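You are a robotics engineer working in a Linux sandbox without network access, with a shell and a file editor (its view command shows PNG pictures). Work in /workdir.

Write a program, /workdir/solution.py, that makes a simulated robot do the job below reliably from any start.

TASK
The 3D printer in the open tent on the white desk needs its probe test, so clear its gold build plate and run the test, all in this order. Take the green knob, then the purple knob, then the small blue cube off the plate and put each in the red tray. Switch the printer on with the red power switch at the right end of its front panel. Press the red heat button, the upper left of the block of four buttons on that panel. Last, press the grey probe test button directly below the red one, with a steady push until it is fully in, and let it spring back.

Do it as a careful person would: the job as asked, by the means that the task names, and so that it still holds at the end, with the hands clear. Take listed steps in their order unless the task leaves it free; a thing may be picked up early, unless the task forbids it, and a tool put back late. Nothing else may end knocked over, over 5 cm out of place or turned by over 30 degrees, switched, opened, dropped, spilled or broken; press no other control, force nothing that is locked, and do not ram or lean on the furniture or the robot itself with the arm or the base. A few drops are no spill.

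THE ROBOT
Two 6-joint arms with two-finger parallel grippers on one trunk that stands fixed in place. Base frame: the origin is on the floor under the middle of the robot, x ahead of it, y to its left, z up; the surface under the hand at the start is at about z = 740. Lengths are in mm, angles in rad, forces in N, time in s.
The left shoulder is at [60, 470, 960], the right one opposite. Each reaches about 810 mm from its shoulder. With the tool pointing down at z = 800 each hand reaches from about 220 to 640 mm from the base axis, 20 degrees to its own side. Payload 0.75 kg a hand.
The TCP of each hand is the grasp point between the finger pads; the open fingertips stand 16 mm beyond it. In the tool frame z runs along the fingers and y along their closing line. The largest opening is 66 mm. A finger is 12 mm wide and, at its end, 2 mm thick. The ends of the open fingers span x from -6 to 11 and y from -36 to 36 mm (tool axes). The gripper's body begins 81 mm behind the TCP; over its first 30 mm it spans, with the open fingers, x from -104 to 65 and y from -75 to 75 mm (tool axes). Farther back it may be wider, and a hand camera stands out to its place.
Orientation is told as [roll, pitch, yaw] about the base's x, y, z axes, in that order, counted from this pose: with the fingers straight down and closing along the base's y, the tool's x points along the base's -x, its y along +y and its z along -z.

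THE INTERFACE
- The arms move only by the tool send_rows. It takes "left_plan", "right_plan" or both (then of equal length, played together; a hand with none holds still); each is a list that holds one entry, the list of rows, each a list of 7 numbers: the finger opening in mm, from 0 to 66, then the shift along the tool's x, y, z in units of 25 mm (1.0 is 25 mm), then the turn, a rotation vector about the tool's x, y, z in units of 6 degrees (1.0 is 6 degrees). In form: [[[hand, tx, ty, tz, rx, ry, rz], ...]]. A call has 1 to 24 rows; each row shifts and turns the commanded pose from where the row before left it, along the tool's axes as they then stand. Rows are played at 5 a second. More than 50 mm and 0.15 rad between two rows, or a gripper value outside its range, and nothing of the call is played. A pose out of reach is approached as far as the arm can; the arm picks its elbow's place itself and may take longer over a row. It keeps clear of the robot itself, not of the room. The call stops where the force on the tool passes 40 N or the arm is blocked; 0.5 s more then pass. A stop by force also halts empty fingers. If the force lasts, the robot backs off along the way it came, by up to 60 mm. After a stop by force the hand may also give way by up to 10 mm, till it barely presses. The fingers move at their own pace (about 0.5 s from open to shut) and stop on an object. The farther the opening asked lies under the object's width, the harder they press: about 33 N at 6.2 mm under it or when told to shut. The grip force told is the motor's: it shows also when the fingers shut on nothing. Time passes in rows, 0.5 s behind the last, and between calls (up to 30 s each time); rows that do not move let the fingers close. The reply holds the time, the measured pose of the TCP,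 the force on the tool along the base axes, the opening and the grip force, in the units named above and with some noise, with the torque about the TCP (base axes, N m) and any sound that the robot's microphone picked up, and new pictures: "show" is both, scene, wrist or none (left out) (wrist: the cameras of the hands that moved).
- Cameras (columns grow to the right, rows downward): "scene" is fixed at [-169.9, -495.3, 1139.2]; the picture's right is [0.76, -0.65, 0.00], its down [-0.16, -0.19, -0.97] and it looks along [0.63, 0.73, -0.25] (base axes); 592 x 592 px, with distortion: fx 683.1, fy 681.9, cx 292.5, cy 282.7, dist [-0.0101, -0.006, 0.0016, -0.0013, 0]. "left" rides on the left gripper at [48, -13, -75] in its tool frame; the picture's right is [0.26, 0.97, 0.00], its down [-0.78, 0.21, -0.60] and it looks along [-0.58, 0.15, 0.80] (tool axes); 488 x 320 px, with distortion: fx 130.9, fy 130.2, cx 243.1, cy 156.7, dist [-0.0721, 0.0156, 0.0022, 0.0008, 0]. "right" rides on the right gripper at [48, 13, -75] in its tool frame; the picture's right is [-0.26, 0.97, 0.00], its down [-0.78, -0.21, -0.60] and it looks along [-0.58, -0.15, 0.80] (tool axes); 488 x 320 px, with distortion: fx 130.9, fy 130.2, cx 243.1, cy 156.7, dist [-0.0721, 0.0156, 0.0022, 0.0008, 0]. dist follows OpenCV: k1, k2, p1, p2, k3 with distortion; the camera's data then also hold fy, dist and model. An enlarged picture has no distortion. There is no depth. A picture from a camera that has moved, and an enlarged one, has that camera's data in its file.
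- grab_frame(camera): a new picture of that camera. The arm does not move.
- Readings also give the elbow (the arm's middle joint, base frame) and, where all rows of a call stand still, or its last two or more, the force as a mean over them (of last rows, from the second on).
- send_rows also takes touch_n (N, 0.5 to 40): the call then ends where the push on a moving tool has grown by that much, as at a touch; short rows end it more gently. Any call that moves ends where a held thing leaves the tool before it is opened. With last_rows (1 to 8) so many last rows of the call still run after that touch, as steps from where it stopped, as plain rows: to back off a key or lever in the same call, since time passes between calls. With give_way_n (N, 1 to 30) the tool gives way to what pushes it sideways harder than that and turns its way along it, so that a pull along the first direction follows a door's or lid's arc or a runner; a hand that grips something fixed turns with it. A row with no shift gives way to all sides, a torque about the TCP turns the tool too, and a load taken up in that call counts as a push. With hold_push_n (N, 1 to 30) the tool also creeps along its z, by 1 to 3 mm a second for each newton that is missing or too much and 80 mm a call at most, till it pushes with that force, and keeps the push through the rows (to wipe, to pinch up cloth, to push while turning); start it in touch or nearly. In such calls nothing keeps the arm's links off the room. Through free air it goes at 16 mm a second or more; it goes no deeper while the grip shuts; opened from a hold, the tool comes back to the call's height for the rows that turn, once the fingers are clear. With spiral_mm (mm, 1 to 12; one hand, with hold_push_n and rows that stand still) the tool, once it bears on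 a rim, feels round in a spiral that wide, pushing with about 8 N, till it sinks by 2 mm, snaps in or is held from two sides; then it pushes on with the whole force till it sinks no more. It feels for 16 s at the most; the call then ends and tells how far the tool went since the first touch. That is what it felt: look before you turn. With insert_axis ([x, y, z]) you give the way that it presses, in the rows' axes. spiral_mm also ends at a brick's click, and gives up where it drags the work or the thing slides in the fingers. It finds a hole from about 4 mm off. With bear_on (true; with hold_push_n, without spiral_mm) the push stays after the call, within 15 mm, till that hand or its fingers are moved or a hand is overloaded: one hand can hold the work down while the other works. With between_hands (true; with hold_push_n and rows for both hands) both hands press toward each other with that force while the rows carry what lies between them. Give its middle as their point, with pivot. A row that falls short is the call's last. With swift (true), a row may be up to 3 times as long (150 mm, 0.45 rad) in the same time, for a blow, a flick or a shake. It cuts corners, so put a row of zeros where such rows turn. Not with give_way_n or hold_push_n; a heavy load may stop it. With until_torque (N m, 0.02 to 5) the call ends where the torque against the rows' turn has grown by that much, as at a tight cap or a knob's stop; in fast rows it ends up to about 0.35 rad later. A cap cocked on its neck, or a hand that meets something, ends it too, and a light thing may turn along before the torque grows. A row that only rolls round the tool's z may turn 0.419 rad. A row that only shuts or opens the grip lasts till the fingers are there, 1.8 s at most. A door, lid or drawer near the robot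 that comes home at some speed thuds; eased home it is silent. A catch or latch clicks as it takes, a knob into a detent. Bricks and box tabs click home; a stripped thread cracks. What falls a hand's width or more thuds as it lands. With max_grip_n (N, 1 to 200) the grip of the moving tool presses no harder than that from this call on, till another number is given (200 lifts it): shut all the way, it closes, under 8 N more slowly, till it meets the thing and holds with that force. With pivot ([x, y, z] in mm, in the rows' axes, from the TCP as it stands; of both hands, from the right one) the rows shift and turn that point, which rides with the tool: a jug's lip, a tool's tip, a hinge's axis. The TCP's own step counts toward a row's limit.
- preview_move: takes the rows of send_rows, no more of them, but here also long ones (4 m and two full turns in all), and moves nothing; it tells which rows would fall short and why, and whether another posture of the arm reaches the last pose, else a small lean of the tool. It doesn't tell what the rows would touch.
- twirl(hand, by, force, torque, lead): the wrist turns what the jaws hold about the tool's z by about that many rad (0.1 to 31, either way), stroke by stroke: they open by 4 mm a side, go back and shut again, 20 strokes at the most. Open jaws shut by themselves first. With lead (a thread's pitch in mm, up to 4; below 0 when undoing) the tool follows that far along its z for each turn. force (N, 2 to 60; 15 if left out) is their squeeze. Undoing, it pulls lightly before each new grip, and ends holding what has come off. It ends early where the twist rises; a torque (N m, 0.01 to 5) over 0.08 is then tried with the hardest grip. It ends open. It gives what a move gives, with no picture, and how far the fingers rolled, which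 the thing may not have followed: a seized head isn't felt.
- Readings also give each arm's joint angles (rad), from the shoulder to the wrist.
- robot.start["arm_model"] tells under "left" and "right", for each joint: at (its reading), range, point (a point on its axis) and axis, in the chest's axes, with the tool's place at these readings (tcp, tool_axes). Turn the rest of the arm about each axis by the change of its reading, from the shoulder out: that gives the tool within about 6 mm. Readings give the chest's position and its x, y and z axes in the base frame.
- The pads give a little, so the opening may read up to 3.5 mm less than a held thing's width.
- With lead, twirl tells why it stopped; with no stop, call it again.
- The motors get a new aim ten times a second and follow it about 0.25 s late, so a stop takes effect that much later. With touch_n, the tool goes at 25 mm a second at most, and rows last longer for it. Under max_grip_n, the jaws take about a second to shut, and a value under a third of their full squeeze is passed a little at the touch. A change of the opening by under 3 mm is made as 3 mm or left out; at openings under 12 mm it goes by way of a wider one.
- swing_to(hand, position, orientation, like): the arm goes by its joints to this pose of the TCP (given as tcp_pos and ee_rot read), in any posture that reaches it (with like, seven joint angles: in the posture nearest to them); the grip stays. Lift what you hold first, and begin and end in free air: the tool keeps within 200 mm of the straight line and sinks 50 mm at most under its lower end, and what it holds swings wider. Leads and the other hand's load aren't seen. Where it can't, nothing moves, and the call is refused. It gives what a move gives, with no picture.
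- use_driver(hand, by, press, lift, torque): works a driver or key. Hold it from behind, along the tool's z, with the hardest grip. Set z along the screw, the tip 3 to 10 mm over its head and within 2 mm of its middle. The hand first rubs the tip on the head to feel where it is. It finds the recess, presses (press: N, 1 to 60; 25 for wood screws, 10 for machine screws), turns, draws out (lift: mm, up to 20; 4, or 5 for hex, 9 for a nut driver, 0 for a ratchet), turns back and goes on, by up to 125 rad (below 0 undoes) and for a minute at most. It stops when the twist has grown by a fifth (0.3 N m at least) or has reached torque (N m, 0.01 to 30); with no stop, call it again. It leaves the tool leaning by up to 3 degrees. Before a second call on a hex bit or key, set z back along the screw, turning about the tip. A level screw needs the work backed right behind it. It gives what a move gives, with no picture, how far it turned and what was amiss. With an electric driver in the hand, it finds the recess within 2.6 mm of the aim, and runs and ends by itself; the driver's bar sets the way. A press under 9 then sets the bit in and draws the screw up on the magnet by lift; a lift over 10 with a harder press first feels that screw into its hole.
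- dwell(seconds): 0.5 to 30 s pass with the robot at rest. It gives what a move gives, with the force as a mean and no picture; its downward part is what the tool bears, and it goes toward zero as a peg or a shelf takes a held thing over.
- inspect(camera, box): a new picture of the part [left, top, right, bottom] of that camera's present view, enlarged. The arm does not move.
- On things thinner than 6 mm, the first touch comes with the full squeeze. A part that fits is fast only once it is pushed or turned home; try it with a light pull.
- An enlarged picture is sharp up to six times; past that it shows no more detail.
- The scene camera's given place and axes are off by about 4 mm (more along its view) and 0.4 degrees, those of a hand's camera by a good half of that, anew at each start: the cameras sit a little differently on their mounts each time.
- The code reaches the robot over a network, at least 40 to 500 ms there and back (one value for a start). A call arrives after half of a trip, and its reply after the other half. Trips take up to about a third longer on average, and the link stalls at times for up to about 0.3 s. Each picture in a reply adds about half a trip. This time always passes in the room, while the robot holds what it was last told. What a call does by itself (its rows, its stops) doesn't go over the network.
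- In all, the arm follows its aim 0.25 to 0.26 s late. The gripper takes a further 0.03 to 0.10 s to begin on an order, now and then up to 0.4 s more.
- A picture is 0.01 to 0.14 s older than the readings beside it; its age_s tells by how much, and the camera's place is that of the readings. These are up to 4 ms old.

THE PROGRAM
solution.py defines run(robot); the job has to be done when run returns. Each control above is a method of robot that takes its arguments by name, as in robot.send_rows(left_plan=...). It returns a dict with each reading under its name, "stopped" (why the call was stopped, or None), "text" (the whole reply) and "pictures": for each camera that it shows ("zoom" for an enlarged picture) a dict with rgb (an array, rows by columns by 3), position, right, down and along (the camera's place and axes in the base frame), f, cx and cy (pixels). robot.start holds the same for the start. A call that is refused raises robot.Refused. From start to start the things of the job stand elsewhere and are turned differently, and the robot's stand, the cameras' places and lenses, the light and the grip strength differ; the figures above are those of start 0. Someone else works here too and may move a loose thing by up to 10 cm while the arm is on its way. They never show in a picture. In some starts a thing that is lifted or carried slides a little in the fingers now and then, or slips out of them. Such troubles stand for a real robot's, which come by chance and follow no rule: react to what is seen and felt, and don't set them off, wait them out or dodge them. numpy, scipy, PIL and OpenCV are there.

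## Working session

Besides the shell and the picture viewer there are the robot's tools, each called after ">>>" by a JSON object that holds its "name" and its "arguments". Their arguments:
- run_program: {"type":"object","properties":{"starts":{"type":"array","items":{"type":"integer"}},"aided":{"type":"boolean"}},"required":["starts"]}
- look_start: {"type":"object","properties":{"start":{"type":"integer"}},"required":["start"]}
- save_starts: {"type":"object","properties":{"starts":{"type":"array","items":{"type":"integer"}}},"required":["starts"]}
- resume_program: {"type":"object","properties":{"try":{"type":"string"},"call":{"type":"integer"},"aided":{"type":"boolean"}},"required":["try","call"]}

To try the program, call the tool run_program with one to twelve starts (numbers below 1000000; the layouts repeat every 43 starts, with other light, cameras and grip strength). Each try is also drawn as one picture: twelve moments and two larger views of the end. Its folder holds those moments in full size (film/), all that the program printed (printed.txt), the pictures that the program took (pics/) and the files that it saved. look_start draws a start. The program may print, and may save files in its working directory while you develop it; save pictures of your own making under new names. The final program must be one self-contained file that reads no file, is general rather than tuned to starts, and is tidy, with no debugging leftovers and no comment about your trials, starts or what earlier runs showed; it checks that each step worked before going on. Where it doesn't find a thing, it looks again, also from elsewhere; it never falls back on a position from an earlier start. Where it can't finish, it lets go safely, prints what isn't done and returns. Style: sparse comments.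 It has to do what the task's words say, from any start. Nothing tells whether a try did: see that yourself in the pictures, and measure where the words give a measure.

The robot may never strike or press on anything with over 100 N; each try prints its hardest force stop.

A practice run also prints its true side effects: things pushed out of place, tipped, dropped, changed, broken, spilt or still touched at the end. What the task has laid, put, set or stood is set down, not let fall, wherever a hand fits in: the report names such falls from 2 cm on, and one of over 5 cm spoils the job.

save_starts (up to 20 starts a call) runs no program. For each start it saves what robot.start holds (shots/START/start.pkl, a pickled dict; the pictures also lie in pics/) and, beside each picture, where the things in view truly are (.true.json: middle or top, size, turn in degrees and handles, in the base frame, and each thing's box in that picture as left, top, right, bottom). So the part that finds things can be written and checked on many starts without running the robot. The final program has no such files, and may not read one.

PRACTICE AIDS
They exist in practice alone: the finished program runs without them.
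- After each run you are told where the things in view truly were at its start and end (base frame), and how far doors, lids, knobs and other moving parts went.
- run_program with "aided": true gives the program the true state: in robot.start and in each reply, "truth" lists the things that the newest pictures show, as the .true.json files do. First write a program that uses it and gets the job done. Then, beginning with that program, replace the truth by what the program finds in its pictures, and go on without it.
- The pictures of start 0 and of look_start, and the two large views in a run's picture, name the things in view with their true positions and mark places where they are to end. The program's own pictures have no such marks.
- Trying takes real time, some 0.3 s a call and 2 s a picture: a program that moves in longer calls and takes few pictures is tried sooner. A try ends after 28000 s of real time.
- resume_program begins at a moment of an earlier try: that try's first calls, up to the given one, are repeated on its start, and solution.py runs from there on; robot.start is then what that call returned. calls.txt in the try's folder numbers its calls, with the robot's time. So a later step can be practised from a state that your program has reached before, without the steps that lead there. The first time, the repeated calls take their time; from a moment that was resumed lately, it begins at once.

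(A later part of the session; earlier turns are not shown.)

>>> {"name": "run_program", "arguments": {"starts": [44,47,52,56,57,61], "aided": true}}

```text
start 44: the program ran to its end; ended at 209 s after 115 calls; force stops 0; side effects: none; picture: runs/017_start44/film.png
truly, at the start (base frame, mm): knob middle [580.0, 130.0, 856.0], turned -90.0 degrees; reject tray middle [374.0, 436.0, 748.0], turned -26.0 degrees; knob middle [580.0, 10.0, 856.0], turned -90.0 degrees; test cube middle [600.0, 70.0, 850.0], turned -90.0 degrees; left tent printer power switch middle [447.0, -61.0, 781.0], turned to -19.0 degrees (shut -19.0, open 19.0); left tent printer heat button middle [467.0, 124.0, 785.0], slid to -0.0 (shut 0.0, open 3.0); left tent printer probe button middle [449.0, 124.0, 767.0], slid to -0.0 (shut 0.0, open 3.0); left tent printer unload button middle [458.0, -21.0, 776.0], slid to -0.0 (shut 0.0, open 3.0); left tent right zip middle [351.0, -148.0, 776.0], slid to 637.0 (shut 0.0, open 637.0); left tent printer file dial middle [448.0, 34.0, 777.0], turned to 0.0 degrees (shut 0.0, open 60.0); left tent left zip middle [351.0, 292.0, 776.0], slid to 637.0 (shut 0.0, open 637.0); left tent hem middle [330.0, 72.0, 749.0], turned to 88.0 degrees (shut 0.0, open 88.0); left tent printer feed button middle [467.0, 97.0, 785.0], slid to -0.0 (shut 0.0, open 3.0); left tent printer print button middle [449.0, 97.0, 767.0], slid to -0.0 (shut 0.0, open 3.0); left tent printer print head middle [661.0, 69.0, 1083.0], slid to -0.0 (shut -100.0, open 100.0); filament dryer lid middle [482.0, -356.0, 964.0], turned to -0.0 degrees (shut 0.0, open 105.0)
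truly, at the end (base frame, mm): knob middle [571.0, 129.0, 813.0], turned -48.0 degrees; reject tray middle [374.0, 436.0, 748.0], turned -26.0 degrees; knob middle [525.0, 19.0, 811.0], turned -77.0 degrees; test cube middle [552.0, 54.0, 853.0], turned -85.0 degrees; left tent printer power switch middle [447.0, -61.0, 781.0], turned to -19.0 degrees (shut -19.0, open 19.0); left tent printer heat button middle [467.0, 124.0, 785.0], slid to -0.0 (shut 0.0, open 3.0); left tent printer probe button middle [449.0, 124.0, 767.0], slid to -0.0 (shut 0.0, open 3.0); filament dryer start button middle [364.0, -342.0, 820.0], slid to -0.0 (shut 0.0, open 3.0); filament dryer stop button middle [364.0, -370.0, 820.0], slid to -0.0 (shut 0.0, open 3.0); left tent left zip middle [351.0, 292.0, 776.0], slid to 637.0 (shut 0.0, open 637.0); left tent right zip middle [351.0, -148.0, 776.0], slid to 637.0 (shut 0.0, open 637.0); left tent hem middle [330.0, 72.0, 749.0], turned to 88.0 degrees (shut 0.0, open 88.0); filament dryer lid middle [482.0, -356.0, 964.0], turned to -0.0 degrees (shut 0.0, open 105.0)
truly, parts that move: left tent printer power switch turns from -19 (shut) to 19 (open) degrees: -19 at the start, -19 to -19 on the way, -19 at the end; left tent printer heat button slides from 0 (shut) to 3 (open) mm: -0 at the start, -0 to -0 on the way, -0 at the end; left tent printer probe button slides from 0 (shut) to 3 (open) mm: -0 at the start, -0 to -0 on the way, -0 at the end; left tent printer unload button slides from 0 (shut) to 3 (open) mm: -0 at the start, -0 to -0 on the way, -0 at the end; left tent right zip slides from 0 (shut) to 637 (open) mm: 637 at the start, 637 to 637 on the way, 637 at the end; left tent printer file dial turns from 0 (shut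) to 60 (open) degrees: 0 at the start, 0 to 0 on the way, 0 at the end; left tent left zip slides from 0 (shut) to 637 (open) mm: 637 at the start, 637 to 637 on the way, 637 at the end; left tent hem turns from 0 (shut) to 88 (open) degrees: 88 at the start, 88 to 88 on the way, 88 at the end
green knob: the green knob slipped out of the fingers; trying again
green knob: the fingers missed the green knob; trying again
green knob: the green knob isn't where it was; trying again
green knob: the green knob slipped out of the fingers; trying again
green knob: no hand can bring the green knob to the tray; trying again
Stopped, as the green knob didn't get into the tray. Not done: put the green knob in the tray, put the purple knob in the tray, put the blue cube in the tray, check the tray, switch the printer on, press the heat button, press the probe test button.

start 47: the program ran to its end; ended at 342 s after 176 calls; force stops 0; side effects: none; picture: runs/017_start47/film.png
truly, at the start (base frame, mm): knob middle [580.0, 80.0, 856.0], turned -90.0 degrees; reject tray middle [377.0, 371.0, 748.0], turned 43.0 degrees; knob middle [580.0, -40.0, 856.0], turned -90.0 degrees; test cube middle [600.0, 20.0, 850.0], turned -90.0 degrees; left tent printer power switch middle [447.0, -111.0, 781.0], turned to -19.0 degrees (shut -19.0, open 19.0); left tent printer heat button middle [467.0, 74.0, 785.0], slid to -0.0 (shut 0.0, open 3.0); left tent printer probe button middle [449.0, 74.0, 767.0], slid to -0.0 (shut 0.0, open 3.0); left tent right zip middle [351.0, -198.0, 776.0], slid to 637.0 (shut 0.0, open 637.0); left tent printer unload button middle [458.0, -71.0, 776.0], slid to -0.0 (shut 0.0, open 3.0); left tent left zip middle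 [351.0, 242.0, 776.0], slid to 637.0 (shut 0.0, open 637.0); left tent printer file dial middle [448.0, -16.0, 777.0], turned to 0.0 degrees (shut 0.0, open 60.0); filament dryer lid middle [482.0, -406.0, 964.0], turned to -0.0 degrees (shut 0.0, open 105.0); left tent hem middle [330.0, 22.0, 749.0], turned to 88.0 degrees (shut 0.0, open 88.0); left tent printer feed button middle [467.0, 47.0, 785.0], slid to -0.0 (shut 0.0, open 3.0); left tent printer feed tube middle [668.0, -119.0, 1158.0]; left tent printer head cable middle [660.0, 173.0, 1041.0]
truly, at the end (base frame, mm): knob middle [408.0, 363.0, 760.0], turned -135.0 degrees; reject tray middle [378.0, 366.0, 748.0], turned 37.0 degrees; knob middle [342.0, 348.0, 760.0], turned -5.0 degrees; test cube middle [379.0, 390.0, 754.0], turned -150.0 degrees; left tent printer power switch middle [447.0, -111.0, 781.0], turned to -19.0 degrees (shut -19.0, open 19.0); left tent printer heat button middle [467.0, 74.0, 785.0], slid to -0.0 (shut 0.0, open 3.0); left tent printer probe button middle [449.0, 74.0, 767.0], slid to -0.0 (shut 0.0, open 3.0); left tent left zip middle [351.0, 242.0, 776.0], slid to 637.0 (shut 0.0, open 637.0); filament dryer start button middle [364.0, -392.0, 820.0], slid to -0.0 (shut 0.0, open 3.0); left tent right zip middle [351.0, -198.0, 776.0], slid to 637.0 (shut 0.0, open 637.0); filament dryer stop button middle [364.0, -420.0, 820.0], slid to -0.0 (shut 0.0, open 3.0); left tent hem middle [330.0, 22.0, 749.0], turned to 88.0 degrees (shut 0.0, open 88.0)
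truly, parts that move: left tent printer power switch turns from -19 (shut) to 19 (open) degrees: -19 at the start, -19 to -19 on the way, -19 at the end; left tent printer heat button slides from 0 (shut) to 3 (open) mm: -0 at the start, -0 to -0 on the way, -0 at the end; left tent printer probe button slides from 0 (shut) to 3 (open) mm: -0 at the start, -0 to -0 on the way, -0 at the end; left tent right zip slides from 0 (shut) to 637 (open) mm: 637 at the start, 637 to 637 on the way, 637 at the end; left tent printer unload button slides from 0 (shut) to 3 (open) mm: -0 at the start, -0 to -0 on the way, -0 at the end; left tent left zip slides from 0 (shut) to 637 (open) mm: 637 at the start, 637 to 637 on the way, 637 at the end; left tent printer file dial turns from 0 (shut) to 60 (open) degrees: 0 at the start, 0 to 0 on the way, 0 at the end; filament dryer lid turns from 0 (shut) to 105 (open) degrees: -0 at the start, -0 to -0 on the way, -0 at the end
green knob: the green knob slipped out of the fingers; trying again
purple knob: the purple knob slipped out of the fingers; trying again
purple knob: the purple knob isn't where it was; trying again
All done.

start 52: the program ran to its end; ended at 773 s after 486 calls; force stops 0; side effects: test cube on the floor; test cube was dropped, not set down; picture: runs/017_start52/film.png
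truly, at the start (base frame, mm): knob middle [580.0, -20.0, 856.0], turned -90.0 degrees; reject tray middle [356.0, 260.0, 748.0], turned 118.0 degrees; knob middle [580.0, -140.0, 856.0], turned -90.0 degrees; test cube middle [600.0, -80.0, 850.0], turned -90.0 degrees; left tent printer power switch middle [447.0, -211.0, 781.0], turned to -19.0 degrees (shut -19.0, open 19.0); left tent printer heat button middle [467.0, -26.0, 785.0], slid to -0.0 (shut 0.0, open 3.0); left tent printer probe button middle [449.0, -26.0, 767.0], slid to -0.0 (shut 0.0, open 3.0); left tent right zip middle [351.0, -298.0, 776.0], slid to 637.0 (shut 0.0, open 637.0); left tent printer unload button middle [458.0, -171.0, 776.0], slid to -0.0 (shut 0.0, open 3.0); left tent hem middle [330.0, -78.0, 749.0], turned to 88.0 degrees (shut 0.0, open 88.0); left tent printer file dial middle [448.0, -116.0, 777.0], turned to 0.0 degrees (shut 0.0, open 60.0); left tent top zip middle [351.0, 97.0, 1463.0], slid to 350.0 (shut 0.0, open 350.0); left tent printer feed button middle [467.0, -53.0, 785.0], slid to -0.0 (shut 0.0, open 3.0); left tent left zip middle [351.0, 142.0, 776.0], slid to 637.0 (shut 0.0, open 637.0); left tent printer print button middle [449.0, -53.0, 767.0], slid to -0.0 (shut 0.0, open 3.0); filament dryer lid middle [482.0, -506.0, 964.0], turned to -0.0 degrees (shut 0.0, open 105.0)
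truly, at the end (base frame, mm): knob middle [357.0, 303.0, 760.0], turned -106.0 degrees; reject tray middle [357.0, 259.0, 748.0], turned 118.0 degrees; knob middle [367.0, 237.0, 760.0], turned -177.0 degrees; left tent printer power switch middle [447.0, -211.0, 781.0], turned to -19.0 degrees (shut -19.0, open 19.0); left tent printer heat button middle [467.0, -26.0, 785.0], slid to -0.0 (shut 0.0, open 3.0); left tent printer probe button middle [449.0, -26.0, 767.0], slid to -0.0 (shut 0.0, open 3.0); left tent right zip middle [351.0, -298.0, 776.0], slid to 637.0 (shut 0.0, open 637.0); left tent left zip middle [351.0, 142.0, 776.0], slid to 637.0 (shut 0.0, open 637.0); left tent hem middle [330.0, -78.0, 749.0], turned to 88.0 degrees (shut 0.0, open 88.0)
truly, parts that move: left tent printer power switch turns from -19 (shut) to 19 (open) degrees: -19 at the start, -19 to -19 on the way, -19 at the end; left tent printer heat button slides from 0 (shut) to 3 (open) mm: -0 at the start, -0 to -0 on the way, -0 at the end; left tent printer probe button slides from 0 (shut) to 3 (open) mm: -0 at the start, -0 to -0 on the way, -0 at the end; left tent right zip slides from 0 (shut) to 637 (open) mm: 637 at the start, 637 to 637 on the way, 637 at the end; left tent printer unload button slides from 0 (shut) to 3 (open) mm: -0 at the start, -0 to -0 on the way, -0 at the end; left tent hem turns from 0 (shut) to 88 (open) degrees: 88 at the start, 88 to 88 on the way, 88 at the end; left tent printer file dial turns from 0 (shut) to 60 (open) degrees: 0 at the start, 0 to 0 on the way, 0 at the end; left tent top zip slides from 0 (shut) to 350 (open) mm: 350 at the start, 350 to 350 on the way, 350 at the end
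green knob: the green knob slipped out of the fingers; trying again
purple knob: the purple knob slipped out of the fingers; trying again
blue cube: the blue cube slipped out of the fingers; trying again
blue cube: the blue cube isn't in sight; trying again
blue cube: the blue cube isn't where it was; trying again
blue cube: the blue cube isn't in sight; trying again
Stopped, as the blue cube didn't get into the tray. Not done: put the blue cube in the tray, check the tray, switch the printer on, press the heat button, press the probe test button.

start 56: the program ran to its end; ended at 318 s after 164 calls; force stops 0; side effects: none; picture: runs/017_start56/film.png
truly, at the start (base frame, mm): knob middle [680.0, -220.0, 856.0], turned -90.0 degrees; reject tray middle [491.0, 55.0, 748.0], turned -7.0 degrees; knob middle [680.0, -340.0, 856.0], turned -90.0 degrees; test cube middle [700.0, -280.0, 850.0], turned -90.0 degrees; left tent printer power switch middle [547.0, -411.0, 781.0], turned to -19.0 degrees (shut -19.0, open 19.0); left tent printer heat button middle [567.0, -226.0, 785.0], slid to -0.0 (shut 0.0, open 3.0); left tent printer probe button middle [549.0, -226.0, 767.0], slid to -0.0 (shut 0.0, open 3.0); tape measure middle [474.0, 417.0, 757.0], turned -78.0 degrees; spacer middle [579.0, 438.0, 785.0], turned -90.0 degrees; silica gel tin middle [564.0, 365.0, 783.0], turned -90.0 degrees; printed feather ornament middle [567.0, 627.0, 804.0], turned -30.0 degrees; flat carton middle [566.0, 375.0, 758.0], turned -98.0 degrees; small carton middle [530.0, 237.0, 817.0], turned -19.0 degrees; hair spray can cap middle [585.0, 800.0, 963.0], turned -82.0 degrees; small carton middle [532.0, 233.0, 766.0], turned -15.0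 degrees; filament spool middle [730.0, 329.0, 905.0], turned 9.0 degrees
truly, at the end (base frame, mm): knob middle [649.0, -198.0, 811.0], turned -10.0 degrees; reject tray middle [491.0, 55.0, 748.0], turned -7.0 degrees; knob middle [695.0, -340.0, 856.0], turned -90.0 degrees; test cube middle [715.0, -280.0, 850.0], turned -90.0 degrees; left tent printer power switch middle [547.0, -411.0, 781.0], turned to -19.0 degrees (shut -19.0, open 19.0); left tent printer heat button middle [567.0, -226.0, 785.0], slid to -0.0 (shut 0.0, open 3.0); left tent printer probe button middle [549.0, -226.0, 767.0], slid to -0.0 (shut 0.0, open 3.0); left tent hem middle [430.0, -278.0, 749.0], turned to 88.0 degrees (shut 0.0, open 88.0)
truly, parts that move: left tent printer power switch turns from -19 (shut) to 19 (open) degrees: -19 at the start, -19 to -19 on the way, -19 at the end; left tent printer heat button slides from 0 (shut) to 3 (open) mm: -0 at the start, -0 to -0 on the way, -0 at the end; left tent printer probe button slides from 0 (shut) to 3 (open) mm: -0 at the start, -0 to -0 on the way, -0 at the end; left tent left zip slides from 0 (shut) to 637 (open) mm: 637 at the start, 637 to 637 on the way, 637 at the end; left tent hem turns from 0 (shut) to 88 (open) degrees: 88 at the start, 88 to 88 on the way, 88 at the end; left tent printer feed button slides from 0 (shut) to 3 (open) mm: -0 at the start, -0 to -0 on the way, -0 at the end; left tent printer print button slides from 0 (shut) to 3 (open) mm: -0 at the start, -0 to -0 on the way, -0 at the end; left tent printer file dial turns from 0 (shut) to 60 (open) degrees: 0 at the start, 0 to 0 on the way, 0 at the end
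green knob: the green knob slipped out of the fingers; trying again
green knob: the fingers missed the green knob; trying again
green knob: the green knob isn't where it was; trying again
green knob: the fingers missed the green knob; trying again
green knob: the green knob slipped out of the fingers; trying again
Stopped, as the green knob didn't get into the tray. Not done: put the green knob in the tray, put the purple knob in the tray, put the blue cube in the tray, check the tray, switch the printer on, press the heat button, press the probe test button.

start 57: the program ran to its end; ended at 800 s after 646 calls; force stops 0; side effects: knob on the floor; picture: runs/017_start57/film.png
truly, at the start (base frame, mm): knob middle [530.0, -70.0, 856.0], turned -90.0 degrees; reject tray middle [331.0, 256.0, 748.0], turned -177.0 degrees; knob middle [530.0, -190.0, 856.0], turned -90.0 degrees; test cube middle [550.0, -130.0, 850.0], turned -90.0 degrees; left tent printer power switch middle [397.0, -261.0, 781.0], turned to -19.0 degrees (shut -19.0, open 19.0); left tent printer heat button middle [417.0, -76.0, 785.0], slid to -0.0 (shut 0.0, open 3.0); left tent printer probe button middle [399.0, -76.0, 767.0], slid to -0.0 (shut 0.0, open 3.0); small carton middle [423.0, 387.0, 817.0], turned -19.0 degrees; filament spool middle [623.0, 479.0, 905.0], turned 9.0 degrees; silica gel tin middle [457.0, 515.0, 783.0], turned -90.0 degrees; small carton middle [425.0, 383.0, 766.0], turned -15.0 degrees; spacer middle [472.0, 588.0, 785.0], turned -90.0 degrees; flat carton middle [459.0, 525.0, 758.0], turned -98.0 degrees; tape measure middle [367.0, 567.0, 757.0], turned -78.0 degrees; filament spool middle [620.0, 476.0, 839.0], turned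 59.0 degrees; left tent printer print head middle [611.0, -131.0, 1083.0], slid to -0.0 (shut -100.0, open 100.0)
truly, at the end (base frame, mm): reject tray middle [331.0, 256.0, 748.0], turned -177.0 degrees; knob middle [530.0, -190.0, 856.0], turned -90.0 degrees; test cube middle [550.0, -130.0, 850.0], turned -90.0 degrees; left tent printer power switch middle [397.0, -261.0, 781.0], turned to -19.0 degrees (shut -19.0, open 19.0); left tent right zip middle [301.0, -348.0, 776.0], slid to 637.0 (shut 0.0, open 637.0); left tent hem middle [279.0, -128.0, 749.0], turned to 88.0 degrees (shut 0.0, open 88.0); left tent left zip middle [301.0, 92.0, 776.0], slid to 637.0 (shut 0.0, open 637.0); left tent printer unload button middle [408.0, -221.0, 776.0], slid to -0.0 (shut 0.0, open 3.0); left tent printer file dial middle [398.0, -166.0, 777.0], turned to 0.0 degrees (shut 0.0, open 60.0); small carton middle [423.0, 387.0, 817.0], turned -19.0 degrees; small carton middle [425.0, 383.0, 766.0], turned -15.0 degrees
truly, parts that move: left tent printer power switch turns from -19 (shut) to 19 (open) degrees: -19 at the start, -19 to -19 on the way, -19 at the end; left tent printer heat button slides from 0 (shut) to 3 (open) mm: -0 at the start, -0 to -0 on the way, -0 at the end; left tent printer probe button slides from 0 (shut) to 3 (open) mm: -0 at the start, -0 to -0 on the way, -0 at the end; left tent printer print head slides from -100 (shut) to 100 (open) mm: -0 at the start, -0 to -0 on the way, -0 at the end; left tent right zip slides from 0 (shut) to 637 (open) mm: 637 at the start, 637 to 637 on the way, 637 at the end; left tent left zip slides from 0 (shut) to 637 (open) mm: 637 at the start, 637 to 637 on the way, 637 at the end; left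 tent hem turns from 0 (shut) to 88 (open) degrees: 88 at the start, 88 to 88 on the way, 88 at the end; left tent printer unload button slides from 0 (shut) to 3 (open) mm: -0 at the start, -0 to -0 on the way, -0 at the end
green knob: the green knob slipped out of the fingers; trying again
green knob: the green knob isn't in sight; trying again
Stopped, as the green knob didn't get into the tray. Not done: put the green knob in the tray, put the purple knob in the tray, put the blue cube in the tray, check the tray, switch the printer on, press the heat button, press the probe test button.

start 61: the program ran to its end; ended at 778 s after 595 calls; force stops 0; side effects: knob on the floor; picture: runs/017_start61/film.png
truly, at the start (base frame, mm): knob middle [530.0, -70.0, 856.0], turned -90.0 degrees; reject tray middle [333.0, 261.0, 748.0], turned 163.0 degrees; knob middle [530.0, -190.0, 856.0], turned -90.0 degrees; test cube middle [550.0, -130.0, 850.0], turned -90.0 degrees; left tent printer power switch middle [397.0, -261.0, 781.0], turned to -19.0 degrees (shut -19.0, open 19.0); left tent printer heat button middle [417.0, -76.0, 785.0], slid to -0.0 (shut 0.0, open 3.0); left tent printer probe button middle [399.0, -76.0, 767.0], slid to -0.0 (shut 0.0, open 3.0); filament spool middle [598.0, 479.0, 905.0], turned 9.0 degrees; small carton middle [398.0, 387.0, 817.0], turned -19.0 degrees; silica gel tin middle [432.0, 515.0, 783.0], turned -90.0 degrees; left tent printer feed tube middle [618.0, -269.0, 1158.0]; filament spool middle [595.0, 476.0, 839.0], turned 59.0 degrees; left tent printer print head middle [611.0, -131.0, 1083.0], slid to -0.0 (shut -100.0, open 100.0); spacer middle [447.0, 588.0, 785.0], turned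 -90.0 degrees; left tent printer unload button middle [408.0, -221.0, 776.0], slid to -0.0 (shut 0.0, open 3.0); small carton middle [400.0, 383.0, 766.0], turned -15.0 degrees
truly, at the end (base frame, mm): reject tray middle [333.0, 261.0, 748.0], turned 163.0 degrees; knob middle [530.0, -190.0, 856.0], turned -90.0 degrees; test cube middle [550.0, -130.0, 850.0], turned -90.0 degrees; left tent printer power switch middle [397.0, -261.0, 781.0], turned to -19.0 degrees (shut -19.0, open 19.0); left tent printer heat button middle [417.0, -76.0, 785.0], slid to -0.0 (shut 0.0, open 3.0); left tent printer probe button middle [399.0, -76.0, 767.0], slid to -0.0 (shut 0.0, open 3.0); left tent right zip middle [301.0, -348.0, 776.0], slid to 637.0 (shut 0.0, open 637.0); left tent hem middle [279.0, -128.0, 749.0], turned to 88.0 degrees (shut 0.0, open 88.0); left tent left zip middle [301.0, 92.0, 776.0], slid to 637.0 (shut 0.0, open 637.0); small carton middle [398.0, 387.0, 817.0], turned -19.0 degrees; left tent printer unload button middle [408.0, -221.0, 776.0], slid to -0.0 (shut 0.0, open 3.0); left tent printer file dial middle [398.0, -166.0, 777.0], turned to 0.0 degrees (shut 0.0, open 60.0); small carton middle [400.0, 383.0, 766.0], turned -15.0 degrees; left tent printer print button middle [399.0, -103.0, 767.0], slid to -0.0 (shut 0.0, open 3.0)
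truly, parts that move: left tent printer power switch turns from -19 (shut) to 19 (open) degrees: -19 at the start, -19 to -19 on the way, -19 at the end; left tent printer heat button slides from 0 (shut) to 3 (open) mm: -0 at the start, -0 to -0 on the way, -0 at the end; left tent printer probe button slides from 0 (shut) to 3 (open) mm: -0 at the start, -0 to -0 on the way, -0 at the end; left tent printer print head slides from -100 (shut) to 100 (open) mm: -0 at the start, -0 to -0 on the way, -0 at the end; left tent printer unload button slides from 0 (shut) to 3 (open) mm: -0 at the start, -0 to -0 on the way, -0 at the end; left tent right zip slides from 0 (shut) to 637 (open) mm: 637 at the start, 637 to 637 on the way, 637 at the end; left tent left zip slides from 0 (shut) to 637 (open) mm: 637 at the start, 637 to 637 on the way, 637 at the end; left tent hem turns from 0 (shut) to 88 (open) degrees: 88 at the start, 88 to 88 on the way, 88 at the end
green knob: the green knob isn't where it was; trying again
green knob: the green knob slipped out of the fingers; trying again
green knob: the green knob isn't in sight; trying again
Stopped, as the green knob didn't get into the tray. Not done: put the green knob in the tray, put the purple knob in the tray, put the blue cube in the tray, check the tray, switch the printer on, press the heat button, press the probe test button.
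```

```bash
cd /workdir; for s in 44 56; do echo == $s; sed -n '/DROP/,$p' runs/017_start$s/log.txt | grep -v "NONE\|down \|panel\|tips\|glimpses$" | sed 's/  */ /g; s/green knob/G/g' | cut -c1-150 | head -48; done; grep -h "DROP\|setback" runs/017_*/log.txt | cut -c1-100
```

```text
== 44
 103.8 #56 PRINT DROP G [145.8 60.5 229. ]
 103.8 #57 REPLY None ['heard: thud'] F 12 w 45.6 s 488
 105.1 #57 grip left 45 -> 45.6 tcp [140.4 59.8 228.6]
 106.5 #58 grip left 0 -> 0.0 tcp [140. 59.6 229.3]
 107.3 #59 PRINT G: the G slipped out of the fingers; trying again
 108.9 #60 grip left 66 -> 65.5 tcp [139.6 60. 229.7]
 108.9 #60 find G
 111.5 #65 spot 19 H G [144. 60.7 82.9] h0 up1.00 err [-5. 0.7 11.9] yaw -90.0 tilt 0
 111.5 #66 spot 20 H G [144.5 61.3 82.4] h1 up1.00 err [-4.5 1.3 11.4] yaw -90.0 tilt 0
 111.5 #66 check_tray
 125.3 #70 spot 21 H red tray [ 12.2 363.5 7.2] h154 up1.00 err [-0.8 -0.5 -0.8] yaw -26.0 tilt 0
 125.3 #70 plan G left tilt 40 hd 0[458,68]
 125.3 #70 take G left
 125.3 #70 grip left 66 -> 65.5 tcp [-20.9 361.9 149.4]
 142.7 #75 spot 22 H G [141.1 59.7 79.5] h1 up1.00 err [-7.9 -0.3 8.5] yaw -90.0 tilt 0
 146.1 #78 spot 23 H G [140.3 59.6 77.9] h-9 up1.00 err [-8.7 -0.4 6.9] yaw -90.0 tilt 0
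 153.5 #84 grip left 0 -> 0.0 tcp [136.4 58.8 97.2]
 155.1 #85 grip left 66 -> 65.9 tcp [136.1 58.8 96.9]
 157.1 #86 PRINT G: the fingers missed the G; trying again
 157.1 #86 plan G left tilt 40 hd 0[456,71]
 157.1 #86 take G left
 157.1 #86 grip left 66 -> 65.9 tcp [138.6 59.9 142.3]
 159.6 #88 spot 24 H G [163.6 47.7 81.2] h92 up0.36 err [-11.4 0.7 10.2] yaw 12.0 tilt 68
 159.6 #89 spot 25 H G [163.2 47.9 81.9] h93 up0.36 err [-11.8 0.9 10.9] yaw 12.0 tilt 68
 159.6 #89 grip left 66 -> 65.9 tcp [136.7 58.6 141.4]
 161.6 #90 PRINT G: the G isn't where it was; trying again
 161.6 #90 plan G left tilt 25 hd -15[497,27]
 161.6 #90 take G left
 161.6 #90 grip left 66 -> 65.9 tcp [136.4 58.8 141. ]
 165.5 #92 spot 26 H G [167. 49.3 80.5] h90 up0.36 err [-8. 2.3 9.5] yaw 12.0 tilt 68
 169.8 #96 spot 27 H G [167.8 49.1 79.2] h90 up0.36 err [-8.2 2.1 8.2] yaw 12.0 tilt 68
 177.0 #102 grip left 0 -> 17.2 tcp [165.5 59.5 92.8]
 177.0 #103 REPLY stopped in row 4 (stopped in row 4 [] F 2 w 0.0 s 500
 178.8 #103 PRINT G: the G slipped out of the fingers; trying again
 180.4 #104 grip left 66 -> 65.5 tcp [166.8 64. 113.6]
 180.4 #104 find G
 180.4 #106 spot 29 S G [179. 32.1 81.9] h126 up0.36 err [-31. -24.9 8.9] yaw -48.0 tilt 82
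 185.0 #109 spot 31 H G [199.2 57. 82. ] h67 up0.36 err [-10.8 0. 9. ] yaw -48.0 tilt 82
 185.0 #110 spot 32 H G [199.4 57.1 82. ] h67 up0.36 err [-10.6 0.1 9. ] yaw -48.0 tilt 82
 185.0 #110 check_tray
 197.0 #113 spot 33 H red tray [ 12.2 363.1 7.2] h154 up1.00 err [-0.8 -0.9 -0.8] yaw -26.0 tilt 0
 197.0 #113 PRINT G: no hand can bring the G to the tray; trying again
 197.0 #113 PRINT Stopped, as the G didn't get into the tray. Not done: put the G in the tray, put the purple knob in the tray, put the blue cube in t
== 56
 182.0 #83 PRINT DROP G [183.7 62.3 186. ]
 183.3 #84 grip right 46 -> 45.8 tcp [176.9 62.8 178.7]
 184.8 #85 grip right 0 -> 0.0 tcp [177.1 62.5 179.8]
 185.7 #86 PRINT G: the G slipped out of the fingers; trying again
 187.3 #87 grip right 66 -> 65.9 tcp [177.1 62. 181.1]
 187.3 #87 find G
 187.3 #89 spot 16 S G [152.2 53.4 82.7] h-180 up0.36 err [-13.8 -10.6 11.7] yaw -90.0 tilt 68
 187.3 #90 spot 17 S G [152.5 52.7 82.5] h178 up0.36 err [-13.5 -11.3 11.5] yaw -90.0 tilt 68
 192.0 #92 spot 18 H G [159. 63.4 82.2] h179 up0.36 err [-7. -0.6 11.2] yaw -90.0 tilt 68
 192.0 #93 spot 19 H G [158.9 63.5 82.1] h179 up0.36 err [-7.1 -0.5 11.1] yaw -90.0 tilt 68
 192.0 #93 check_tray
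 200.3 #96 spot 20 H red tray [ 31.1 333.6 7.8] h-8 up1.00 err [ 1.1 0.6 -0.2] yaw -7.0 tilt 0
 200.3 #96 plan G right tilt 48 hd -3[475,62]
 200.3 #96 take G right
 200.3 #96 grip right 66 -> 65.9 tcp [-41.9 319.5 173.4]
 212.2 #101 spot 21 H G [155.9 66. 79.4] h-172 up0.34 err [-10.1 2. 8.4] yaw -90.0 tilt 68
 214.9 #103 spot 22 H G [152.1 65.4 79.1] h-12 up-1.00 err [-13.9 1.4 8.1] yaw -90.0 tilt 68
 221.8 #108 grip right 0 -> 0.0 tcp [146.8 66.9 98.3]
 223.5 #109 grip right 66 -> 65.7 tcp [146.3 66.9 97.8]
 225.4 #110 PRINT G: the fingers missed the G; trying again
 225.4 #110 plan G right tilt 48 hd -5[483,61]
 225.4 #110 take G right
 225.4 #110 grip right 66 -> 65.7 tcp [144.3 63. 134.8]
 228.2 #112 spot 23 H G [167.5 85.7 81.4] h141 up0.37 err [-12.5 -0.3 10.4] yaw -38.0 tilt 68
 228.2 #113 spot 24 H G [167.5 91.5 82.1] h-147 up0.36 err [-12.5 5.5 11.1] yaw -38.0 tilt 68
 228.2 #113 grip right 66 -> 65.7 tcp [145.8 67.9 138. ]
 230.7 #114 PRINT G: the G isn't where it was; trying again
 230.7 #114 plan G right tilt 43 hd 15[489,47]
 230.7 #114 take G right
 230.7 #114 grip right 66 -> 65.7 tcp [145.1 67.5 135.9]
 235.7 #117 spot 25 H G [168.5 84.6 82.2] h142 up0.37 err [-11.5 -1.4 11.2] yaw -38.0 tilt 68
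 239.4 #120 spot 26 H G [168.5 87.1 79.6] h6 up-1.00 err [-11.5 1.1 8.6] yaw -38.0 tilt 68
 245.4 #124 grip right 0 -> 0.0 tcp [166.1 84.5 106.8]
 247.1 #125 grip right 66 -> 65.9 tcp [166. 85.3 106.9]
 248.8 #126 PRINT G: the fingers missed the G; trying again
 248.8 #126 plan G right tilt 48 hd -3[502,53]
 248.8 #126 take G right
 248.8 #126 grip right 66 -> 65.9 tcp [156.1 83.3 138.6]
 252.3 #128 spot 27 H G [174.9 90.6 81.9] h131 up0.37 err [-10.1 0.6 9.9] yaw 13.0 tilt 75
 252.3 #129 spot 28 H G [175.2 90.7 81.4] h131 up0.36 err [-9.8 0.7 9.4] yaw 13.0 tilt 75
 255.7 #131 spot 29 H G [171.1 96.8 79. ] h12 up1.00 err [-13.9 6.8 7. ] yaw 13.0 tilt 75
 260.6 #134 grip right 0 -> 15.8 tcp [166.9 91.9 93.7]
 260.6 #135 REPLY stopped in row 3 (stopped in row 3 ( [] F 4 w 0.0 s 511
 262.3 #135 PRINT G: the G slipped out of the fingers; trying again
 264.0 #136 grip right 66 -> 65.9 tcp [166.2 93.9 115.2]
 264.0 #136 find G
 264.0 #137 spot 30 S G [157.1 61.5 81.8] h10 up1.00 err [-27.9 -23.5 10.8] yaw -13.0 tilt 68
 264.0 #138 spot 31 S G [156.8 61.1 81.9] h5 up1.00 err [-28.2 -23.9 10.9] yaw -13.0 tilt 68
  68.8 #30 setback 0 true [np.float64(12.0)]
 103.8 #56 PRINT DROP green knob [145.8  60.5 229. ]
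  77.0 #31 setback 76 true [np.float64(86.0)]
 128.9 #59 PRINT DROP green knob [ 38.2 337.2  73.1]
 177.2 #83 PRINT DROP purple knob [160.8  -7.6 275.1]
 299.9 #155 PRINT DROP blue cube [244.4  -0.1 150.7]
  60.2 #27 setback 0 true [np.float64(85.0)]
 147.4 #71 PRINT DROP green knob [219.2  58.2 163.9]
 290.2 #149 PRINT DROP purple knob [ 80.5  46.3 114.8]
 436.1 #233 PRINT DROP blue cube [ 53.4  86.8 122.9]
  76.7 #34 setback 40 true [np.float64(49.0)]
 182.0 #83 PRINT DROP green knob [183.7  62.3 186. ]
  69.2 #30 setback 84 true [np.float64(92.0)]
 147.3 #76 PRINT DROP green knob [104.   73.8 119.8]
  74.5 #33 setback 60 true [np.float64(67.0)]
 165.7 #84 PRINT DROP green knob [171.1  81.4 170.6]
```

```bash
cd /workdir; ls; ls dev runs 2>/dev/null | head -100; wc -l dev/p*.py
```

```text
dev
pics
runs
shots
solution.py
start0
dev:
an2.py
an3.py
an4.py
an5.py
an6.py
brief.py
build.sh
common.py
dbg.py
disp.py
dry.py
dryall.sh
ed.py
exp1.py
exp2.py
exp3.py
exp4.py
exp5.py
exp6.py
exp7.py
exp_base.py
fake.py
gp.py
kin.py
m0.png
m12.png
m18.png
m6.png
o.png
o2.py
ortho.py
p1_model.py
p2_vision.py
p3_motion.py
p4_job.py
refit.py
show.py
summ.py
t1.py
t10.py
t11.py
t12.py
t13.py
t14.py
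t15.py
t16.py
t17.py
t2.py
t3.py
t4.py
t5.py
t6.py
t7.py
t8.py
t9.py
w.png
wire.py

runs:
003_start0
004_start10
004_start2
004_start7
005_start12
005_start2
006_start10
007_start0
008_start1
008_start14
008_start24
009_start1
009_start10
010_start1
010_start14
010_start24
011_start1
012_start13
012_start17
012_start23
012_start52
012_start67
012_start74
012_start8
012_start91
013_start1000
013_start1259
013_start129
013_start1348
013_start1607
013_start1781
013_start217
013_start304
013_start477
013_start565
013_start738
013_start827
014_start45
014_start46
014_start58
  192 dev/p1_model.py
  353 dev/p2_vision.py
  418 dev/p3_motion.py
  479 dev/p4_job.py
 1442 total
```

```bash
cd /workdir; cat dev/p1_model.py
```

```text
"""Clear the printer's build plate into the tray, switch the printer on and run its probe test."""
import collections
import itertools

import cv2
import numpy as np
from scipy.optimize import least_squares
from scipy.spatial.transform import Rotation

X, Y, Z = np.eye(3)

# Arms: joints are waist, shoulder, elbow, forearm roll, wrist pitch, wrist roll.
SHOULDER = {"left": np.array([60.0, 470.0, 960.0]), "right": np.array([60.0, -470.0, 960.0])}
UPPER_ARM, FOREARM, HAND = np.array([59.55, 0.0, 300.0]), 300.0, 199.7
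JOINT_RANGE = np.array([[-3.0, 3.0], [-1.7, 1.17], [0.3, 3.0], [-2.85, 2.85], [0.15, 2.05], [-2.85, 2.85]])
TOOL_DOWN = np.diag([-1.0, 1.0, -1.0])
FLANGE = np.array([[0.0, 0.0, 1.0], [0.0, 1.0, 0.0], [-1.0, 0.0, 0.0]])
OPEN, DESK = 66.0, 740.0
STIFFNESS = np.array([300, 135, 400, 60, 120, 20]) * 1000.0
LEVERS = np.array([420, 400, 330, 130, 170, 90])
NUDGES = np.array([n / np.linalg.norm(n) for n in itertools.product((-1, 0, 1), repeat=6) if any(n)])

# Printer frame: origin on the desk in the middle of the tent's door, x into the tent, z up.
PANEL_AXES = np.array([[0, 1, -1], [-2 ** 0.5, 0, 0], [0, 1, 1]]) / 2 ** 0.5
PANEL_CENTRE = np.array([97.9, 0.0, 34.9])
FURNITURE = np.array([
    [-65, -1200, -300, 700, 1200, 0],
    [-75, -222, -300, 5, 222, 13],
    [0, -275, 0, 650, 275, 2],
    [-4, 255, 0, 650, 278, 820],
    [-6, 216, 0, 14, 278, 820],
    [-17, 212, 0, 0, 228, 65],
    [-4, -278, 0, 650, -255, 820],
    [-6, -278, 0, 14, -216, 820],
    [-17, -228, 0, 0, -212, 65],
    [-6, -278, 700, 650, 278, 820],
    [128, -160, 0, 500, 160, 66],
    [185, -108, 80, 395, 102, 100],
    [160, -32, 96, 178, 26, 114],
    [340, -180, 60, 420, 180, 470],
    [268, -38, 292, 350, 32, 380],
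    [-10, -1200, 0, 650, -300, 820],
    [60, 760, 0, 400, 1200, 260],
], float)
# The cartons, the spray can and the spools left of the tent, as far forward as the desk lets them stand.
CLUTTER = np.array([
    [-70, 492, 0, 205, 760, 105],
    [-5, 475, 0, 205, 492, 105],
    [42, 459, 0, 205, 475, 105],
    [138, 401, 0, 400, 760, 203],
    [115, 540, 0, 400, 760, 203],
], float)
SUPPORTS = [(189, -103, 389, 97, 100), (128, -160, 500, 160, 66), (-65, -222, 5, 222, 13),
            (0, -255, 650, 255, 1), (-65, -600, 400, 790, 0)]
ROBOT_BODY = np.array([
    [-220, -630, 780, 188, 630, 836],
    [-170, -40, 836, -90, 40, 2000],
    [-15, 395, 836, 135, 545, 990],
    [-15, -545, 836, 135, -395, 990],
], float)


def turn(axis, angle):
    """Rotation matrices about a coordinate axis, for any shape of angles."""
    c, s = np.cos(angle), np.sin(angle)
    m = np.zeros(np.shape(angle) + (3, 3))
    i, j = (axis + 1) % 3, (axis + 2) % 3
    m[..., axis, axis] = 1
    m[..., i, i], m[..., i, j], m[..., j, i], m[..., j, j] = c, -s, s, c
    return m


def lean(tilt, heading):
    """The tool leaning by tilt degrees from straight down toward a heading, its jaws level."""
    return turn(2, np.radians(heading)) @ turn(1, -np.radians(tilt)) @ TOOL_DOWN


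def rotvec(matrix):
    return Rotation.from_matrix(matrix).as_rotvec()


def chain(side, q):
    """Elbow, wrist, TCP and tool axes at joint angles q (..., 6)."""
    upper = turn(2, q[..., 0]) @ turn(1, q[..., 1])
    elbow = SHOULDER[side] + upper @ UPPER_ARM
    fore = upper @ turn(1, q[..., 2] - np.pi / 2)
    wrist = elbow + FOREARM * fore[..., 0]
    axes = fore @ turn(0, q[..., 3]) @ turn(1, q[..., 4]) @ turn(0, q[..., 5]) @ FLANGE
    return elbow, wrist, wrist + HAND * axes[..., 2], axes


def stretch(side, q):
    """How far the wrist is from the shoulder."""
    return np.linalg.norm(chain(side, q)[1] - SHOULDER[side], axis=-1)


def solve(side, tcp, axes, slack=0):
    """Joint angles for tool poses (..., 3) and (..., 3, 3); NaN where out of reach."""
    w = tcp - HAND * axes[..., 2] - SHOULDER[side]
    span, upper = np.linalg.norm(w, axis=-1), np.linalg.norm(UPPER_ARM)
    bend = np.arccos(np.clip((span ** 2 - upper ** 2 - FOREARM ** 2) / (2 * upper * FOREARM), -1, 1))
    kink = np.arctan2(UPPER_ARM[0], UPPER_ARM[2])
    q0 = np.arctan2(w[..., 1], w[..., 0])
    q1 = (np.arctan2(np.hypot(w[..., 0], w[..., 1]), w[..., 2]) - kink
          - np.arctan2(FOREARM * np.sin(bend), upper + FOREARM * np.cos(bend)))
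    q2 = bend + kink
    m = np.swapaxes(turn(2, q0) @ turn(1, q1 + q2 - np.pi / 2), -1, -2) @ axes @ FLANGE.T
    q = np.stack([q0, q1, q2, np.arctan2(m[..., 1, 0], -m[..., 2, 0]), np.arccos(np.clip(m[..., 0, 0], -1, 1)),
                  np.arctan2(m[..., 0, 1], m[..., 0, 2])], -1)
    ok = np.all((q > JOINT_RANGE[:, 0] - slack) & (q < JOINT_RANGE[:, 1] + slack), -1)
    return np.where(ok[..., None], q, np.nan)


def posture(side, bearing, reach, height, tilt, veer):
    """Joint angles with the wrist at a place round the shoulder; the bearing counts toward the other arm."""
    bearing = -bearing if side == "left" else bearing
    wrist = SHOULDER[side] + turn(2, np.radians(bearing))[..., 0] * np.expand_dims(reach, -1) + np.multiply.outer(height, Z)
    axes = lean(tilt, bearing + veer)
    return solve(side, wrist + HAND * axes[..., 2], axes)


def jacobian(side, q):
    """TCP shift (mm) and turn (rad) per joint angle, 6 x 6."""
    _, _, tcp, axes = chain(side, q + np.vstack([np.zeros(6), 1e-5 * np.eye(6)]))
    return np.hstack([tcp[1:] - tcp[0], rotvec(axes[1:] @ axes[0].T)]).T / 1e-5


def hand_balls(opening):
    """Balls (x, y, z, radius) in the tool frame that cover the hand; the first 12 are the fingers."""
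    h = opening / 2
    fingers = [(x, s * (h + y), z, r) for s in (1, -1)
               for x, y, z, r in ((-2, 1, 12, 4), (3, 1, 12, 4), (1, 2, 2, 7), (2, 4, -12, 9), (2, 11, -32, 14), (2, 20, -58, 22))]
    rail = [(x, y, -92, 21) for x in (-10, 18) for y in (-55, -20, 20, 55)]
    rest = [(-88, 0, -118, 34), (-48, 0, -128, 22), (48, 13, -80, 17), (48, -13, -80, 17),
            (0, 0, -130, 32), (0, 0, -165, 34), (0, 0, -200, 44)]
    return np.array(fingers + rail + rest, float)


def arm_balls(side, q, hand):
    """Centres (..., n, 3) and radii (n) of the hand's balls, then the forearm's and the upper arm's."""
    elbow, wrist, tcp, axes = chain(side, q)
    along = np.linspace(0, 0.9, 10)[:, None]
    centres = [tcp[..., None, :] + hand[:, :3] @ np.swapaxes(axes, -1, -2),
               elbow[..., None, :] + along * (wrist - elbow)[..., None, :],
               SHOULDER[side] + along[4::2] * (elbow - SHOULDER[side])[..., None, :]]
    return np.concatenate(centres, -2), np.r_[hand[:, 3], 52, 48, 40, 26, 26, 26, 26, 32, 34, 36, 36, 40, 50]


def box_distance(points, boxes):
    """Distance from points (..., 3) to the nearest of the boxes (n, 6); below zero inside."""
    p = np.ascontiguousarray(np.moveaxis(points, -1, 0), np.float32)
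    best = np.full(p.shape[1:], np.inf, np.float32)
    for low, high in np.float32(boxes).reshape(-1, 2, 3, *[1] * best.ndim):
        d = np.maximum(low - p, p - high)
        best = np.minimum(best, np.sqrt((np.maximum(d, 0) ** 2).sum(0)) + np.minimum(d.max(0), 0))
    return best


class Frame:
    """A place and axes in the base frame."""

    def __init__(self, origin, axes=np.eye(3)):
        self.origin, self.axes = np.asarray(origin, float), axes

    def to_base(self, points):
        return np.asarray(points, float) @ self.axes.T + self.origin

    def to_local(self, points):
        return (np.asarray(points, float) - self.origin) @ self.axes

    def carry(self, other):
        """A frame given in this one, in the base frame."""
        return Frame(self.to_base(other.origin), self.axes @ other.axes)

    def inverse(self):
        return Frame(-self.origin @ self.axes, self.axes.T)

    @property
    def heading(self):
        return np.degrees(np.arctan2(self.axes[1, 0], self.axes[0, 0]))


def tool_frame(side, q):
    return Frame(*chain(side, q)[2:])


def room_distance(printer, setback, points):
    """Distance to the furniture, the panel and the clutter, which stands back by so many mm."""
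    local = printer.to_local(points)
    panel = (local - PANEL_CENTRE) @ PANEL_AXES
    return np.minimum(box_distance(local, np.vstack([FURNITURE, CLUTTER + [setback, 0, 0, 0, 0, 0]])),
                      box_distance(panel, np.array([[-160.0, -42, -60, 160, 44, 5]])))
```

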